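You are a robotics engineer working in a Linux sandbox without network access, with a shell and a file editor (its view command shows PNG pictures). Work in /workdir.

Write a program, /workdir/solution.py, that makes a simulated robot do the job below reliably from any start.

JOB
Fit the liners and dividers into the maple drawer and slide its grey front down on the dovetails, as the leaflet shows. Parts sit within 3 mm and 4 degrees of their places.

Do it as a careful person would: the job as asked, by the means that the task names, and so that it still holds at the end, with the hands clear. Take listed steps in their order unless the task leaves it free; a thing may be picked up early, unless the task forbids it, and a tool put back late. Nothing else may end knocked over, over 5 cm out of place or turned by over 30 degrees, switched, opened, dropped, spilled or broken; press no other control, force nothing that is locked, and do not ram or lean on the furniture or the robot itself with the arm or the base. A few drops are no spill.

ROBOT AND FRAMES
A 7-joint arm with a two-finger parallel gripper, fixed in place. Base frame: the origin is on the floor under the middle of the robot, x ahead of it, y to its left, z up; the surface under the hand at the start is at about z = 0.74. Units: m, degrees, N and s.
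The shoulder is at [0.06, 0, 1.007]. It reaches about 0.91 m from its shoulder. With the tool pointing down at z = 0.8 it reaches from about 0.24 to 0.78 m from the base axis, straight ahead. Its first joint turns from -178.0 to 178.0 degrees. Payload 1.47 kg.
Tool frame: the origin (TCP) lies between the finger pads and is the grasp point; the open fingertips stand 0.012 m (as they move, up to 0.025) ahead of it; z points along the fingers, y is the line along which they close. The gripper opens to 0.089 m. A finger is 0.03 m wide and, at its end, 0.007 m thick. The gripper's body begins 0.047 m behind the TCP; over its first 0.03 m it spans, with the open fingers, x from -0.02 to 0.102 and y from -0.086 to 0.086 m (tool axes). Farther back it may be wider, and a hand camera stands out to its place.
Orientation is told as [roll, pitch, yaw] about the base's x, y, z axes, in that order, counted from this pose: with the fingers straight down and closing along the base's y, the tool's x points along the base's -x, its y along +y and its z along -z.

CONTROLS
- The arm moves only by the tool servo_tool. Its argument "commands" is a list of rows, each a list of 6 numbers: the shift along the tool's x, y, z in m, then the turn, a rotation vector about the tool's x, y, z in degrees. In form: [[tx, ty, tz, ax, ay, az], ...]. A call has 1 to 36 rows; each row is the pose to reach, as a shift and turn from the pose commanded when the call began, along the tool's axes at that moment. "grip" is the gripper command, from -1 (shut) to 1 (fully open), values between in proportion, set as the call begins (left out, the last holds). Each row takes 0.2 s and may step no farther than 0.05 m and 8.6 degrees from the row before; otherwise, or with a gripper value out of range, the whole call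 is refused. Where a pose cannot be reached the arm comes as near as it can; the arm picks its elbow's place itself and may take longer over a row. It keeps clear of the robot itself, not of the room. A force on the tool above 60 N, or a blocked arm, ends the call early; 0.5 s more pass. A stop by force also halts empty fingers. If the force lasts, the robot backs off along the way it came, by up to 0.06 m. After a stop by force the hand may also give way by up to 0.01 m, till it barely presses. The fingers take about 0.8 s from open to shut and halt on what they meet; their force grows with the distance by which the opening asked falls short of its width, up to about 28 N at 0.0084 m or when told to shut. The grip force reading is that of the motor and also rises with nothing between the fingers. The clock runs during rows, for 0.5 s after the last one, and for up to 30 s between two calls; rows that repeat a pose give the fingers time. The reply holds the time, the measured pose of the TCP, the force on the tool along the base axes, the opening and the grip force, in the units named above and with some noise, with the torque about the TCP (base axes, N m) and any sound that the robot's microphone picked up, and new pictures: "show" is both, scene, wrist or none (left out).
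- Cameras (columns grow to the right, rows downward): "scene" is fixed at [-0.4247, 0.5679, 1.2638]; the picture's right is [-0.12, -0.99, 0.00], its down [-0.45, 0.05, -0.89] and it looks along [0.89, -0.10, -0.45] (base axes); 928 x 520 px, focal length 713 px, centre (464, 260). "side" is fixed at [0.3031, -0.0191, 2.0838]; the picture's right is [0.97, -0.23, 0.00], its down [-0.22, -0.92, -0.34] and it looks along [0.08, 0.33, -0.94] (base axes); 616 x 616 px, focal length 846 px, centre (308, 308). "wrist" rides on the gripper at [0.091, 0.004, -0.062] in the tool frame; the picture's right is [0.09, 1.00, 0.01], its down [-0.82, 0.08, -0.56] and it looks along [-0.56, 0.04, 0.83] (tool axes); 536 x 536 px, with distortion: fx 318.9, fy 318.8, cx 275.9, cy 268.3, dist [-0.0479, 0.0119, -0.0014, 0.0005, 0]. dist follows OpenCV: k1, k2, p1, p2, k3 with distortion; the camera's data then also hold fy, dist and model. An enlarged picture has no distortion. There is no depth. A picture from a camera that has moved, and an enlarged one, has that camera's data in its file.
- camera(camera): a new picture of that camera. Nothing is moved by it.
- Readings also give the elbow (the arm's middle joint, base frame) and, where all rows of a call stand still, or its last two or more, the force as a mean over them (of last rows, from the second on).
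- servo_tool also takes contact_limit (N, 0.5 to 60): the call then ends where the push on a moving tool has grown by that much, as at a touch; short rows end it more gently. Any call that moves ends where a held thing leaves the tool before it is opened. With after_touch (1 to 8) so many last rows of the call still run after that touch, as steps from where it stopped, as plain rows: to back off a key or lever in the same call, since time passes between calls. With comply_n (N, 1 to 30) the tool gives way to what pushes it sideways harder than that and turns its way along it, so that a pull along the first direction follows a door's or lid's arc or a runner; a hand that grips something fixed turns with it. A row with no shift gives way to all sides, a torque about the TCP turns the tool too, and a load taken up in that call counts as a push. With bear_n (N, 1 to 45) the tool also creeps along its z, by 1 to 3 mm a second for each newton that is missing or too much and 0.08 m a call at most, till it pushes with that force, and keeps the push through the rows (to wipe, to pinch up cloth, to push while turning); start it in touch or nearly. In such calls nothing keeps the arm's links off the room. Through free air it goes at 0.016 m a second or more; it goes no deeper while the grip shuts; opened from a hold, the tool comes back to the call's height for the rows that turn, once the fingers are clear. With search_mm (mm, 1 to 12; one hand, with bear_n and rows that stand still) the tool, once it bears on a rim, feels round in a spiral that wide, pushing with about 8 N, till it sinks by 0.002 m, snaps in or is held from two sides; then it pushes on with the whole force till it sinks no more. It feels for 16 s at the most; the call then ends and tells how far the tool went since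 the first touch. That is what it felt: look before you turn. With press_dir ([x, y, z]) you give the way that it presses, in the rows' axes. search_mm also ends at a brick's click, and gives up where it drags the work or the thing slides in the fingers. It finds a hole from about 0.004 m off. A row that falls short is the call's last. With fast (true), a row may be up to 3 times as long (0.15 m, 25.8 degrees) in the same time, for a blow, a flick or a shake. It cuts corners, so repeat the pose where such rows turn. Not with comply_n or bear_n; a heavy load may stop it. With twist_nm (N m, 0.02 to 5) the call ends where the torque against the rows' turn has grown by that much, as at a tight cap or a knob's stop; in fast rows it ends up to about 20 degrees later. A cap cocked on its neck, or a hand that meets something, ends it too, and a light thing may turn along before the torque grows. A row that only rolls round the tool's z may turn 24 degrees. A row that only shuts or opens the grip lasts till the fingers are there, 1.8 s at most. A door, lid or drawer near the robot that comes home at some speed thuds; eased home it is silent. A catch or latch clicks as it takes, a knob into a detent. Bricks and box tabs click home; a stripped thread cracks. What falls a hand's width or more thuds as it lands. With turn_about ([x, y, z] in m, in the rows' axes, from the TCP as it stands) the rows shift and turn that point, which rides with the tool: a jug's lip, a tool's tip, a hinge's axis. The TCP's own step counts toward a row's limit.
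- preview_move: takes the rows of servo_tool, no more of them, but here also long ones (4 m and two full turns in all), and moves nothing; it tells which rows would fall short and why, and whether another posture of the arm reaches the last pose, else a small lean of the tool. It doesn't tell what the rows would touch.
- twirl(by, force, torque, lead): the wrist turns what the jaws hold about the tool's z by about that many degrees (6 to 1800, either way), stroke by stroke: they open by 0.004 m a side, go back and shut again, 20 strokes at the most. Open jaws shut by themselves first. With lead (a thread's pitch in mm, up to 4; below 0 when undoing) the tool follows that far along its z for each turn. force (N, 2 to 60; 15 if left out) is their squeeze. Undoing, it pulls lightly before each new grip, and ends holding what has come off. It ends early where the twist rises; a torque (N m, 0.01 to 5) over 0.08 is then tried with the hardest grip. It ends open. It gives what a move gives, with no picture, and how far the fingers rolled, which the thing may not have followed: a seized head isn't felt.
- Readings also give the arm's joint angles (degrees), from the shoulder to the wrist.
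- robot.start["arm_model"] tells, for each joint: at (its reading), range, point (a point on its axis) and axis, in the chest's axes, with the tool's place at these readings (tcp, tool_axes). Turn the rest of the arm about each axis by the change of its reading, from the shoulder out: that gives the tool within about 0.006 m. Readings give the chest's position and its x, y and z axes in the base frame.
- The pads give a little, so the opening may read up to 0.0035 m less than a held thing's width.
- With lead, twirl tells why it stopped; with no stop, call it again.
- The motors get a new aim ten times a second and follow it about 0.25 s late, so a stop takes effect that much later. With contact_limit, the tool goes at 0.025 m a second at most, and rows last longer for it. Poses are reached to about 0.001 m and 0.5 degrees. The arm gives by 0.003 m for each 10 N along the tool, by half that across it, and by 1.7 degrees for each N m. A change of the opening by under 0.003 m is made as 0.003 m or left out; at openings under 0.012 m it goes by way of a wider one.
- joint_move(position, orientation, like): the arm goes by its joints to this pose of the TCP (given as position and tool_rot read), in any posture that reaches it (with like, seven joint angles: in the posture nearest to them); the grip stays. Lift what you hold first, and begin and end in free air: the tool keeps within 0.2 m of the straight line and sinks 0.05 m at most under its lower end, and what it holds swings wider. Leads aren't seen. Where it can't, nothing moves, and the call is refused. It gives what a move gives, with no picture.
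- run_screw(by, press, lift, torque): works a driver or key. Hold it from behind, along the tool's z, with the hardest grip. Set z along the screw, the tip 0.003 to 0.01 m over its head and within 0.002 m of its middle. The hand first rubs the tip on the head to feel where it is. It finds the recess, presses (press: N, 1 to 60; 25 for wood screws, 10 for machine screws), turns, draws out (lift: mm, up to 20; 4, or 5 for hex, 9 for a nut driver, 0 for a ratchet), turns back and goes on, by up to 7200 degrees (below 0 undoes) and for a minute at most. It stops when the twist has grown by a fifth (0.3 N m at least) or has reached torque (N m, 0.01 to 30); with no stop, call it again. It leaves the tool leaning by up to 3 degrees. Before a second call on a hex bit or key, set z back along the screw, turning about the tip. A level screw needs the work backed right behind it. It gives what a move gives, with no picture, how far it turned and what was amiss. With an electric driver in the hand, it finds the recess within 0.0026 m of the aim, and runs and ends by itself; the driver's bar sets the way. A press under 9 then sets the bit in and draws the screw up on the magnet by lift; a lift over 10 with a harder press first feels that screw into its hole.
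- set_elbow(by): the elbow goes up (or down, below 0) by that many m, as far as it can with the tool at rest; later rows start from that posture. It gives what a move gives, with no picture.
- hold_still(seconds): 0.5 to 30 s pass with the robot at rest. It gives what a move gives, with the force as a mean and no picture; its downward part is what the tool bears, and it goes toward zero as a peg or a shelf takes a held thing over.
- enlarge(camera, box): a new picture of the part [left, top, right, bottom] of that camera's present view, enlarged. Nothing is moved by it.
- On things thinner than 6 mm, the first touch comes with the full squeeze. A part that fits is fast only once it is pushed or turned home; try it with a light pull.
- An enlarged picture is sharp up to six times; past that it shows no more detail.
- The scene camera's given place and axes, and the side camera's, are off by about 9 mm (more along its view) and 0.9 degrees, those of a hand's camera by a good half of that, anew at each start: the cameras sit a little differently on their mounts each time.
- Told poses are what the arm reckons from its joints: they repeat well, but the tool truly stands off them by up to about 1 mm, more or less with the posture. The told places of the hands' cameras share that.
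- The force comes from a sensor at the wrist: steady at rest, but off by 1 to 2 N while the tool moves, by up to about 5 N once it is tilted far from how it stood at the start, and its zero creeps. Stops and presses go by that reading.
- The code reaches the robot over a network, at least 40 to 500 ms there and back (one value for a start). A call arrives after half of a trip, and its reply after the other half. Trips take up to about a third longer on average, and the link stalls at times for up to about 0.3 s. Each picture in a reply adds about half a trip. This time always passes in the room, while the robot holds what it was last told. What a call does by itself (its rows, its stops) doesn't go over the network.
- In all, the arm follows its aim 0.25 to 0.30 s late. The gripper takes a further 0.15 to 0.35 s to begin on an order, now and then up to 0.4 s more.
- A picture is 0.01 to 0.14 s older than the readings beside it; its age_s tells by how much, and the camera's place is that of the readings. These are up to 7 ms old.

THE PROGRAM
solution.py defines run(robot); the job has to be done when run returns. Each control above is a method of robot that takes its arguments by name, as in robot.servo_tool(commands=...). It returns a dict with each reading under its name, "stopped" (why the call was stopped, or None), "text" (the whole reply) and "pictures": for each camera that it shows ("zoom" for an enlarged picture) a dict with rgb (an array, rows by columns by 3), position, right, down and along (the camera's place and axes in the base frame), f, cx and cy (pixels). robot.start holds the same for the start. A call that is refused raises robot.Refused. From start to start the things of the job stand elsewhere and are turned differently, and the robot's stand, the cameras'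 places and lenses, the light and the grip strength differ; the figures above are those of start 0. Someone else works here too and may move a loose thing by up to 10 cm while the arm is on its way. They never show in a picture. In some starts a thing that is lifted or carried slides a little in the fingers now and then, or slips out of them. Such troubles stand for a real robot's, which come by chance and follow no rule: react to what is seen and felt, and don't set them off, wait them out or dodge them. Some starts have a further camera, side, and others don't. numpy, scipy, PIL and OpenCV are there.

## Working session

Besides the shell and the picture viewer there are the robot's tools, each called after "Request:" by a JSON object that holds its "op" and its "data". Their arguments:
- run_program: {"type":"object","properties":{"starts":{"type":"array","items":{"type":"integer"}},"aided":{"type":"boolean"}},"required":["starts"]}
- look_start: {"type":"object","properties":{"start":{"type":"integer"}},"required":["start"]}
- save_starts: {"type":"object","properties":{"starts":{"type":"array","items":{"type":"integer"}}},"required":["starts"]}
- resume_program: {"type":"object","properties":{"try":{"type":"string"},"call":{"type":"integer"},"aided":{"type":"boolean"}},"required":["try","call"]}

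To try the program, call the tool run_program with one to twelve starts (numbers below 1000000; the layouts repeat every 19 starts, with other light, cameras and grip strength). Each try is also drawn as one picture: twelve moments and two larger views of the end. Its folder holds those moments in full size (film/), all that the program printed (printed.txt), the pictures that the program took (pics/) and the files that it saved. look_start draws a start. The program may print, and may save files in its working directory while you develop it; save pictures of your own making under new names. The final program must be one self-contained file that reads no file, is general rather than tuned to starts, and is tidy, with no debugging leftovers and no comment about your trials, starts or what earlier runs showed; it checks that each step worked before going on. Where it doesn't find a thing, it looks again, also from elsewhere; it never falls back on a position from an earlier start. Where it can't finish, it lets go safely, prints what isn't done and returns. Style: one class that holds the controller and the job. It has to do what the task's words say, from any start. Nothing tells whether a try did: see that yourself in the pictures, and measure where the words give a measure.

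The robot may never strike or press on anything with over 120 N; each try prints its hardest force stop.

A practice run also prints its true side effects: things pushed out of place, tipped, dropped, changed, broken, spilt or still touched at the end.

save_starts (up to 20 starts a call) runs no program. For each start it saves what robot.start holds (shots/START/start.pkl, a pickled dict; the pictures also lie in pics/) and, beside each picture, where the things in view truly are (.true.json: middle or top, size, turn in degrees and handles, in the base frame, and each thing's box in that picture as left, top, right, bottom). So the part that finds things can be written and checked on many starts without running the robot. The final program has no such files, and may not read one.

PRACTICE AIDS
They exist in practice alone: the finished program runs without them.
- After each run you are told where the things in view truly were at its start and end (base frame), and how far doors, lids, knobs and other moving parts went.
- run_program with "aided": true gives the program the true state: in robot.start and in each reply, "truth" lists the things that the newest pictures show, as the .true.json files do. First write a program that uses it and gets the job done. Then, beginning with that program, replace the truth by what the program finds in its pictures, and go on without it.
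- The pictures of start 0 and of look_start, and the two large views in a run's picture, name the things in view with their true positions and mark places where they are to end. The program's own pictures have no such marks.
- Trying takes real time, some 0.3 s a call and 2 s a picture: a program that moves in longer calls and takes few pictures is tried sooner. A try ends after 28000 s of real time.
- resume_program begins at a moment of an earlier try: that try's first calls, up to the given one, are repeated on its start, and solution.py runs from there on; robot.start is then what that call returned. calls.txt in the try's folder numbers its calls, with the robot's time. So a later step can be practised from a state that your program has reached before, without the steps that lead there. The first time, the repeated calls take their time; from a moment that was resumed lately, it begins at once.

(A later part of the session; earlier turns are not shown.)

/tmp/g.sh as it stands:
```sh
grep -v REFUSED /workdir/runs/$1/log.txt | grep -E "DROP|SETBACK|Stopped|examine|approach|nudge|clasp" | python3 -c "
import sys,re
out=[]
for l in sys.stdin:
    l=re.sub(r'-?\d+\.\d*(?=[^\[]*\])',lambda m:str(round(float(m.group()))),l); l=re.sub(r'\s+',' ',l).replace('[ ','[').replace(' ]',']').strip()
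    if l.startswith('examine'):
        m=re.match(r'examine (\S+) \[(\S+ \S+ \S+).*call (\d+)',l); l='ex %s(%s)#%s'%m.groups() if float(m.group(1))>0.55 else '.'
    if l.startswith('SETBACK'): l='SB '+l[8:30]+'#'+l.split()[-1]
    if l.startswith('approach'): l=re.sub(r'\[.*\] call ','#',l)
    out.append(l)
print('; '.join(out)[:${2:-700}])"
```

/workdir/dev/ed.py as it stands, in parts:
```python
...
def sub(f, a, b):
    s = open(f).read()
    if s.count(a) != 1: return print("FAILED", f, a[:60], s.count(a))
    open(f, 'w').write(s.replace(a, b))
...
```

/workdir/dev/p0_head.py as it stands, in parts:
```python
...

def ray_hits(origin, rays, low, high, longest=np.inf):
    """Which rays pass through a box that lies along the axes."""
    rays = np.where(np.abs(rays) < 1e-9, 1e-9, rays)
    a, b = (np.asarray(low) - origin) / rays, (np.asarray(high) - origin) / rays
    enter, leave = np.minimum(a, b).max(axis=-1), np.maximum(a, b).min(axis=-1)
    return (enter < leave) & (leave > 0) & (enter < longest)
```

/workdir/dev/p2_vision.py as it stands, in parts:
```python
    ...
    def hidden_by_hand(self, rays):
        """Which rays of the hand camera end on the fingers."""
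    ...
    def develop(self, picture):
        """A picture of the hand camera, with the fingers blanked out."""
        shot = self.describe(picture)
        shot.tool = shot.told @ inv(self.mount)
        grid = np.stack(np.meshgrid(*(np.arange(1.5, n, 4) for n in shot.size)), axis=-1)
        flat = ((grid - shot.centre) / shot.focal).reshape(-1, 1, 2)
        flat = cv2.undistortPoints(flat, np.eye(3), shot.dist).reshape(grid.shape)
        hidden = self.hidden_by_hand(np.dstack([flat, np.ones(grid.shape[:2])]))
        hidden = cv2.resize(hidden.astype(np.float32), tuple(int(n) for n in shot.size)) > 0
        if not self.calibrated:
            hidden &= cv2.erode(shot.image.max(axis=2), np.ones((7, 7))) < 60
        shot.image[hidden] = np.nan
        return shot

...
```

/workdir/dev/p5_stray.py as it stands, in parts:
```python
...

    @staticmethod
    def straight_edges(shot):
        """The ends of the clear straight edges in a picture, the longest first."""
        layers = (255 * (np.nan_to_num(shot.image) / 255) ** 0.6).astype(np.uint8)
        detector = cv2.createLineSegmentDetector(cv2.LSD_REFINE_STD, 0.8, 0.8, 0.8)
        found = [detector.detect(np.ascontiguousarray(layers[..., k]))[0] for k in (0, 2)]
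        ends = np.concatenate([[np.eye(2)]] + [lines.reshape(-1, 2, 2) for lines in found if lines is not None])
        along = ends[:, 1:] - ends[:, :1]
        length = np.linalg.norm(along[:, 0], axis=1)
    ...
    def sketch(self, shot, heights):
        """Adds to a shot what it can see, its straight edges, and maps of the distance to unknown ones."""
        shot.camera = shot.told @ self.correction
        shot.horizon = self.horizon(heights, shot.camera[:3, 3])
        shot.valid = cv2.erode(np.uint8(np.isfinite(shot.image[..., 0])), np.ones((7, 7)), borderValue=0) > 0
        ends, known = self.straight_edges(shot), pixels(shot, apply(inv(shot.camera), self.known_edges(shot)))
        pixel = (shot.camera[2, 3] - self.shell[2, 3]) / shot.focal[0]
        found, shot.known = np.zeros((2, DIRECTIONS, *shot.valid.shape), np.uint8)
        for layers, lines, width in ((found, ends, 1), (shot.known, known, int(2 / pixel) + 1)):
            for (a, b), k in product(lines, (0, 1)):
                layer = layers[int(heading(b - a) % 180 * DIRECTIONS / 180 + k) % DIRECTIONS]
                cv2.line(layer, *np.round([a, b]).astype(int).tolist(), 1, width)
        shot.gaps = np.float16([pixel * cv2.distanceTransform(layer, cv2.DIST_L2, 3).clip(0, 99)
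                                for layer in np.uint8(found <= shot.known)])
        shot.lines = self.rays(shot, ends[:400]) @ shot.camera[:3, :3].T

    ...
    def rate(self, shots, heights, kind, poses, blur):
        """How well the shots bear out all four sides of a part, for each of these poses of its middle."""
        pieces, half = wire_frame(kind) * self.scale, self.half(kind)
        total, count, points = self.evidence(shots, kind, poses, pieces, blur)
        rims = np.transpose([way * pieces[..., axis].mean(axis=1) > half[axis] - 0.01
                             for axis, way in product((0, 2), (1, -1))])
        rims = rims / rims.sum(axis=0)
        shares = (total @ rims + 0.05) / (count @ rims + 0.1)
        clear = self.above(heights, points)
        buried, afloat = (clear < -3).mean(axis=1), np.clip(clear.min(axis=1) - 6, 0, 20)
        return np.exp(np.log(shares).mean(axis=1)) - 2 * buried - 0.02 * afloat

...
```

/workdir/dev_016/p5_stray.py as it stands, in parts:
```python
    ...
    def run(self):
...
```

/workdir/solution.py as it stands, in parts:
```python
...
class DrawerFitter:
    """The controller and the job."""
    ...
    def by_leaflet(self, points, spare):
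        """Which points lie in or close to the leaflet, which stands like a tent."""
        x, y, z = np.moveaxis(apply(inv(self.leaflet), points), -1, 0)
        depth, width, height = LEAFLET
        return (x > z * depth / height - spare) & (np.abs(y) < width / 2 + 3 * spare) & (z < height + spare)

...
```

View /tmp/v.png

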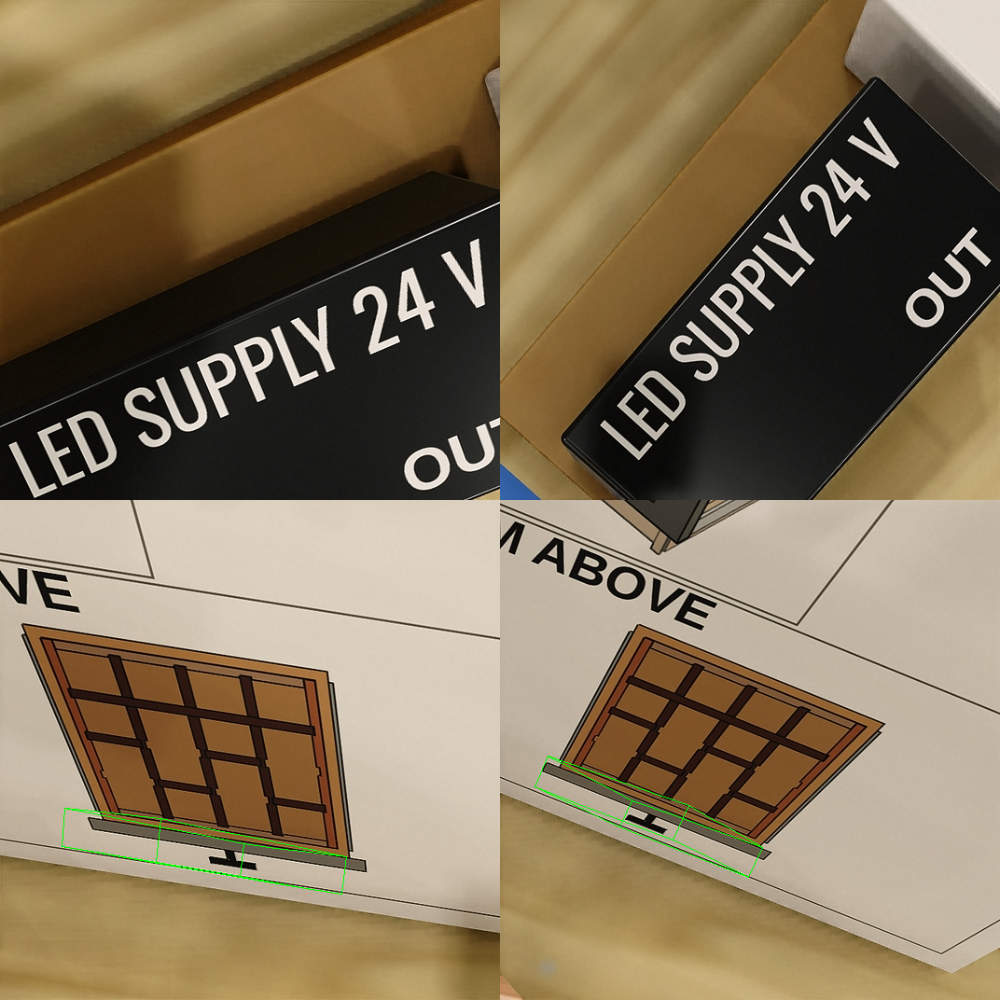

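```bash
cd /workdir/dev && cat > /tmp/e1.py <<'EOF'
from ed import *
sub('p5_stray.py','''        buried, afloat = (clear < -3).mean(axis=1), np.clip(clear.min(axis=1) - 6, 0, 20)
''','''        buried = ((clear < -3) | self.by_leaflet(points, -4)).mean(axis=1)
        afloat = np.clip(clear.min(axis=1) - 6, 0, 20)
''')
sub('p5_stray.py','''    @staticmethod
    def rays(shot, spots):
        """The rays, in the camera's frame, through spots of its picture."""
        flat = ((spots - shot.centre) / shot.focal).reshape(-1, 1, 2)
        flat = cv2.undistortPoints(flat, np.eye(3), shot.dist).reshape(spots.shape)
        return np.concatenate([flat, np.ones_like(flat[..., :1])], axis=-1)

''','')
sub('p5_stray.py','self.rays(shot, ends[:400])','rays_through(shot, ends[:400])')
sub('p0_head.py','''def ray_hits(''','''def rays_through(shot, spots):
    """The rays, in the camera's frame, through spots of its picture."""
    flat = ((spots - shot.centre) / shot.focal).reshape(-1, 1, 2)
    flat = cv2.undistortPoints(flat, np.eye(3), shot.dist).reshape(spots.shape)
    return np.concatenate([flat, np.ones_like(flat[..., :1])], axis=-1)


def ray_hits(''')
sub('p2_vision.py','''        flat = ((grid - shot.centre) / shot.focal).reshape(-1, 1, 2)
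        flat = cv2.undistortPoints(flat, np.eye(3), shot.dist).reshape(grid.shape)
        hidden = self.hidden_by_hand(np.dstack([flat, np.ones(grid.shape[:2])]))
''','''        hidden = self.hidden_by_hand(rays_through(shot, grid))
''')
EOF
PYTHONPATH=. python3 /tmp/e1.py
cat > final.sh <<'EOF'
#!/bin/bash
cd /workdir/dev
{ cat p[0-9]_*.py | grep -v '# DBG'; printf '\n\ndef run(robot):\n    DrawerFitter(robot).run()\n'; } > ${1:-/workdir/solution.py}
EOF
chmod +x final.sh; ./final.sh /tmp/final.py; wc /tmp/final.py; awk 'length>110{n++} END{print n}' /tmp/final.py; awk 'length>100{n++} END{print n}' /tmp/final.py; python3 -m pyflakes /tmp/final.py; which black ruff flake8 pycodestyle; grep -n '.\{111,\}' p[0-9]_*.py | grep -v DBG
```

```text
 1651 10940 87947 /tmp/final.py
39
145
p3_survey.py:4:        """Looks down from high up, first where the scene camera points, then to either side.  Gives the shots."""
p3_survey.py:41:        matches = max(([self.match_rim(shot, self.shell, (quarter,)) for shot in shots] for quarter in (0, 90)),
p3_survey.py:86:            light = np.log([self.colours(shot, apply(frame, points)).mean(axis=(2, 3)) + 20 for shot in shots])
p3_survey.py:126:        """The best matches (score, pose, shots) off each other and off taken places (pose, half length, gap)."""
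p3_survey.py:182:        """Finds the shell and all parts.  If a part is in doubt, the racks are viewed from other places, too."""
p4_job.py:101:            pose, agree = self.refine(shots, self.free_edges(part), self.shell @ part.seat, (1, 1, 0, 0, 0, 0.5))
p4_job.py:168:            pose = self.viewpoint(apply(part.pose, [side * end, 0, 140]), heading((part.pose @ hold)[:3, 0]), lean)
p4_job.py:169:            options.append((self.posture(pose)[1] - lean / 2 - 5 * side + 100 * self.near_leaflet(pose), pose))
p4_job.py:204:        self.move(pose @ shift(z=25) @ inv(self.held), upright @ shift(0, -9 * side, 55) @ inv(self.held), step=4)
p4_job.py:283:            """The chance, for each place of the gap, that the part clears it at this share of its half length."""
p4_job.py:323:        """Presses with shut fingers where a part's top belongs.  Tells whether it is there, at its full depth."""
p5_stray.py:25:        blocks.append((self.place(self.parts[-1]) @ shift(0, *(self.scale * np.array(HANDLE[1:]))), (0, HANDLE[0], 0, 8, 5)))
p5_stray.py:31:        tops = [apply(frame, self.scale * np.array([(x0, y0, z), (x1, y0, z), (x1, y1, z), (x0, y1, z)]) * mirror)
p5_stray.py:52:        ends = np.concatenate([[np.eye(2)]] + [lines.reshape(-1, 2, 2) for lines in found if lines is not None])
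p5_stray.py:57:        left, right = (cv2.remap(shot.image, np.float32(spots + side), None, cv2.INTER_LINEAR).mean(axis=1) + 20
p5_stray.py:81:        total, count, middle, along = 0.0, 0.0, pieces.mean(axis=-2), unit(pieces[..., 1, :] - pieces[..., 0, :])
p5_stray.py:88:            due = facing(eye) * broadside * (self.above(shot.horizon, middle) > 0) * (1 - 0.7 * shot.known[spot])
p5_stray.py:119:        scores = total.sum(axis=1) / (count.sum(axis=1) + 2) * np.linalg.norm(lines[:, 1] - lines[:, 0], axis=1) ** 0.1
p5_stray.py:123:        """The support for pieces of edge on a part, for each pose of its middle, and where the pieces then lie."""
p5_stray.py:170:            frame = shift(*(a + b) / 2) @ turn(z=heading(b - a)) @ turn(y=np.degrees(np.arcsin((a - b)[2] / length)))
p5_stray.py:171:            poses = np.concatenate([frame @ shift(share * (x - length / 2)) @ rolls for share in np.linspace(-1, 1, 3 + int((2 * x - length) / 25))])
p5_stray.py:175:        guesses = [self.polish(shots, heights, kind, pose, np.geomspace(2.5, 0.8, 12)) for _, pose in guesses[:20]]
p5_stray.py:195:        """Looks closely from all round at a part whose middle is at about this pose.  Gives rating and pose."""
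p5_stray.py:204:        others = sorted(product((-90, 90), range(-450, 451, 180)), key=lambda spot: np.linalg.norm(spot - first))
p5_stray.py:262:        for frame, angle, way in product((turn(), turn(x=90), turn(y=90) @ turn(x=90)), range(0, 360, 15), (0, 180)):
p5_stray.py:268:                spots = apply(frame, [(along, 0, deep) for deep in np.arange(-z - 12, z + 12)]) - 22 * facing[:3, 2]
p5_stray.py:273:                    costs += 100 * ((wood > np.subtract(low, 8)) & (wood < np.add(high, 8))).all(axis=2).any(axis=1)
p5_stray.py:274:                options = ((costs[k], shift(*spots[k]) @ facing, 2 * y) for k in np.argsort(costs) if costs[k] < 35)
p5_stray.py:275:                found += islice((option for option in options if self.has_room(heights, middle @ option[1], 2 * y + play)), 1)
p5_stray.py:279:        """Yields the goals to which a part can be carried, the easiest first, each with a hold and its width."""
p5_stray.py:281:                   for cost, hold, width in self.holds(heights, kind, middle, play) for k, goal in enumerate(goals)
p5_stray.py:300:        return next((plan for stages in routes for plan in self.plans(heights, part.kind, middle, stages, play)), [])
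p5_stray.py:307:        drags = [length * (level(middle) @ turn(z=way))[:3, 0] for length in (20, 45, 75, 110) for way in range(0, 360, 45)]
p5_stray.py:308:        for drag in sorted(drags, key=lambda drag: np.linalg.norm(drag) + 150 * abs(unit(drag) @ middle[:3, 1])):
p5_stray.py:328:                if all(self.has_room(heights, pose, 0) for pose in path) and all(map(self.in_reach, path[::8])):
p5_stray.py:359:                if self.move(tool, step=2.5, rest=0, contact_limit=3) or np.linalg.norm((self.feel(self.aim) - zero)[:3]) > 1.5:
p6_run.py:29:            gap = min(self.clearance(shell @ front, outline("front")), self.clearance(shell, rim_edges()) + 3, 8)
p6_run.py:32:        offset = max((shift(x, y) @ turn(z=yaw / 2) for x, y, yaw in product(range(-20, 21, 4), repeat=3)), key=merit)
p6_run.py:37:                   key=lambda pose: self.posture(pose)[1] + 1000 * (not self.has_room(heights, pose, WALL + 10)))
python3.13: No module named pyflakes
which: no black in (/usr/local/sbin:/usr/local/bin:/usr/sbin:/usr/bin:/sbin:/bin)
which: no ruff in (/usr/local/sbin:/usr/local/bin:/usr/sbin:/usr/bin:/sbin:/bin)
which: no flake8 in (/usr/local/sbin:/usr/local/bin:/usr/sbin:/usr/bin:/sbin:/bin)
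which: no pycodestyle in (/usr/local/sbin:/usr/local/bin:/usr/sbin:/usr/bin:/sbin:/bin)
```

```bash
cd /workdir; cat dev/slips.py dev/smoke.py; ls runs | cut -c1-3 | sort | uniq -c | tr '\n' ' '; df -h /workdir | tail -1; for r in runs/01[3-7]_* runs/020_*; do e=$(grep -a END $r/log.txt 2>/dev/null| awk '{print $4}'); if [ "$e" != 13 ]; then n=$(basename $r); echo "$n $e: $(bash /tmp/g.sh $n 330)"; fi; done
```

```text
import sys; sys.path.insert(0,'/workdir/dev')
from off import *
for r in sorted(glob.glob('/workdir/runs/'+sys.argv[1]+'*')):
    try: st,L=load2(r.split('/')[-1])
    except Exception as e: continue
    if not L or len(L[0])!=5: continue
    picks=0; hold=False; out=[]; T=0
    for n,(t,c,k,rep,s) in enumerate(L):
        if not rep or 'position' not in rep: continue
        h=rep['grasp_force']>12 and rep['opening']>0.006
        p=np.array(rep['position'])*1000
        if h and not hold: picks+=1; t0=rep['time']; p0=p; path=0; last=p
        if hold: path+=np.linalg.norm(p-last); last=p
        if hold and not h: T+=rep['time']-t0
        if 'left the tool' in (rep['stopped'] or '') or (hold and rep['opening']<0.002):
            out.append('pick %d call %d %s dt %.1f path %.0f dz %.0f'%(picks,n,t.replace('/rows','').replace('fit/',''),rep['time']-t0,path,p[2]-p0[2]))
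        hold=h
    print(r.split('/')[-1],'picks',picks,'held %.0f s'%T,out)
import sys,pickle,runpy,os
class Replay:
    class Refused(Exception): pass
    def __init__(s,run): s.f=open(f'/workdir/runs/{run}/log.pkl','rb'); s.start=pickle.load(s.f); s.k=0
    def __getattr__(s,n):
        def f(**k):
            t,c,kk,r,st=pickle.load(s.f); s.k+=1
            if c!=n or s.k>int(sys.argv[2]): print('replay ends',s.k,c,n,t); os._exit(0)
            if r is None: raise s.Refused()
            return r
        return f
os.makedirs('/tmp/smoke',exist_ok=True); os.chdir('/tmp/smoke')
runpy.run_path('/workdir/solution.py')['run'](Replay(sys.argv[1])); print('returned')
      1 002       1 004       1 005       1 006       2 007      10 008       3 009       8 010       3 011      12 012      12 013      12 014      12 015      12 016      12 017      12 019      12 020 /dev/vda        252G   28G   54G  34% /
013_start20 : 
013_start21 : 
013_start22 : 
013_start23 : 
013_start24 : 
013_start25 : 
013_start28 : 
013_start29 : 
013_start31 : 
013_start32 : 
013_start33 : 
013_start34 : 
014_start19 : DROP long divider seat 234; DROP cross divider mid 271; DROP short divider start 306
014_start22 : DROP long divider seat 197; DROP cross divider start 233; DROP short divider start 268
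014_start25 : SB it would not go in 56.#188.1; DROP short divider start 408
014_start26 : SB it slipped out of the #113.9; SB it slipped out of the #145.0
014_start27 : SB it would not go in 55.#333.8; SB it would not go in 56.#463.7; DROP long divider start 478; DROP cross divider start 513; DROP short divider seat 550
014_start28 : DROP cross divider seat 299; DROP short divider start 335
014_start30 : SB it would not go in 52.#259.3; DROP long divider start 328; DROP cross divider start 366; DROP short divider start 401
014_start35 : DROP long divider start 181; DROP cross divider start 222; DROP short divider start 257
014_start36 : DROP long divider start 206; DROP cross divider start 241; DROP short divider start 276
014_start37 : SB it would not go in 58.#174.3; SB it would not go in 56.#301.6; SB it would not go in 58.#426.8; SB it would not go in 56.#551.8
014_start8 : DROP short divider start 344
014_start9 : DROP short divider seat 425
015_start19 : 
015_start20 : 
015_start21 : 
015_start22 : SB it would not go in 53.#736.2
015_start23 : 
015_start24 : 
015_start25 : SB it slipped out of the #269.0; SB it would not go in 71.#544.0
015_start26 : 
015_start27 : 
015_start28 : 
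015_start29 : 
015_start30 : SB it slipped out of the #336.3
016_start0 6: SB the arm could not get #220; SB the arm could not get #233; SB the arm could not get #246; SB the arm could not get #259; SB the arm could not get #272; SB the arm could not get #285; Stopped at the long divider: the arm could not get there.
016_start16 12: SB it slipped out of the #394; SB it no longer stands in#403; SB it no longer stands in#412; SB it no longer stands in#421; SB it no longer stands in#430; SB it no longer stands in#439; Stopped at the front: it no longer stands in its rack.
016_start4 8: SB it slipped out of the #295; ex 0.61(59 -79 18)#331; ex 0.69(55 30 6)#343; SB it lies where the fing#343; ex 0.7(51 -66 -30)#378; SB it lies where the fing#378; ex 0.67(45 91 17)#414; approach 26 60 36 48 short 0.0 #419; clasp 0.0 47.75533357223087; SB the fingers did not ge#423; ex 0.65(45 90 17)#459; ex 0.61(54 -22 18)#471; 
017_start0 12: SB the arm could not get #371; SB the arm could not get #383; SB the arm could not get #395; SB the arm could not get #407; SB the arm could not get #419; SB the arm could not get #431; SB the arm could not get #443; SB the arm could not get #455; Stopped: the arm could not get there.
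017_start38 12: SB the arm could not get #383; SB the arm could not get #395; SB the arm could not get #407; SB the arm could not get #418; SB the arm could not get #430; SB the arm could not get #442; SB the arm could not get #454; SB the arm could not get #466; Stopped: the arm could not get there.
017_start7 12: SB the arm could not get #386; ex 0.62(-33 375 -17)#423; ex 0.67(-34 374 -17)#448; approach 24 75 6 9 short -0.0 #453; clasp 13.299999999999999 9.405958363390779; SB the fingers did not ge#457; clasp 0.0 9.405958363390779; SB the fingers did not ge#504; ex 0.63(3 374 -10)#554; ex 0.63(-74 375 -10)#580; .; ex 0.56(-90 377 -6)#619
```

```bash
cd /workdir && rm -rf dev_020 && cp -r dev dev_020 && cd dev && cat ed.py && grep -n '.\{101,\}' p0_*.py p1_*.py p2_*.py | grep -v DBG | cut -c1-60
```

```text
import re
def sub(f, a, b):
    s = open(f).read()
    if s.count(a) != 1: return print("FAILED", f, a[:60], s.count(a))
    open(f, 'w').write(s.replace(a, b))
def method(f, name, new):
    s = open(f).read()
    m = re.search(r'^    def ' + name + r'\(.*?(?=^    def |^    @|^    # |\Z)', s, re.S | re.M)
    open(f, 'w').write(s[:m.start()] + (new.strip('\n') + '\n\n' if new else '') + s[m.end():])
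p0_head.py:150:    return np.array([(u * x, v * y, 0.0) for 
p0_head.py:187:    return np.stack([edges[:, 0] + inward + t
p0_head.py:219:                     product(*(np.linspace(a,
p1_motion.py:48:        bearing = heading(apply(pose, [0, 0,
p1_motion.py:68:        commands = [untwist(inv(self.aim) @ 
p1_motion.py:130:        return (x > z * depth / height - sp
p2_vision.py:33:            lost = ((seen < 12) | (seen > se
p2_vision.py:97:            view = cv2.GaussianBlur(np.log(s
p2_vision.py:116:            mean = cv2.blur(maps[1 - along,
p2_vision.py:125:        half = reach + (np.abs(edges[..., :
p2_vision.py:132:                    scores -= 0.7 * self.ou
p2_vision.py:135:                    matches.append((score, 
p2_vision.py:137:                    cv2.rectangle(scores, (
p2_vision.py:150:        points = (middle[:, None, None] + n
```

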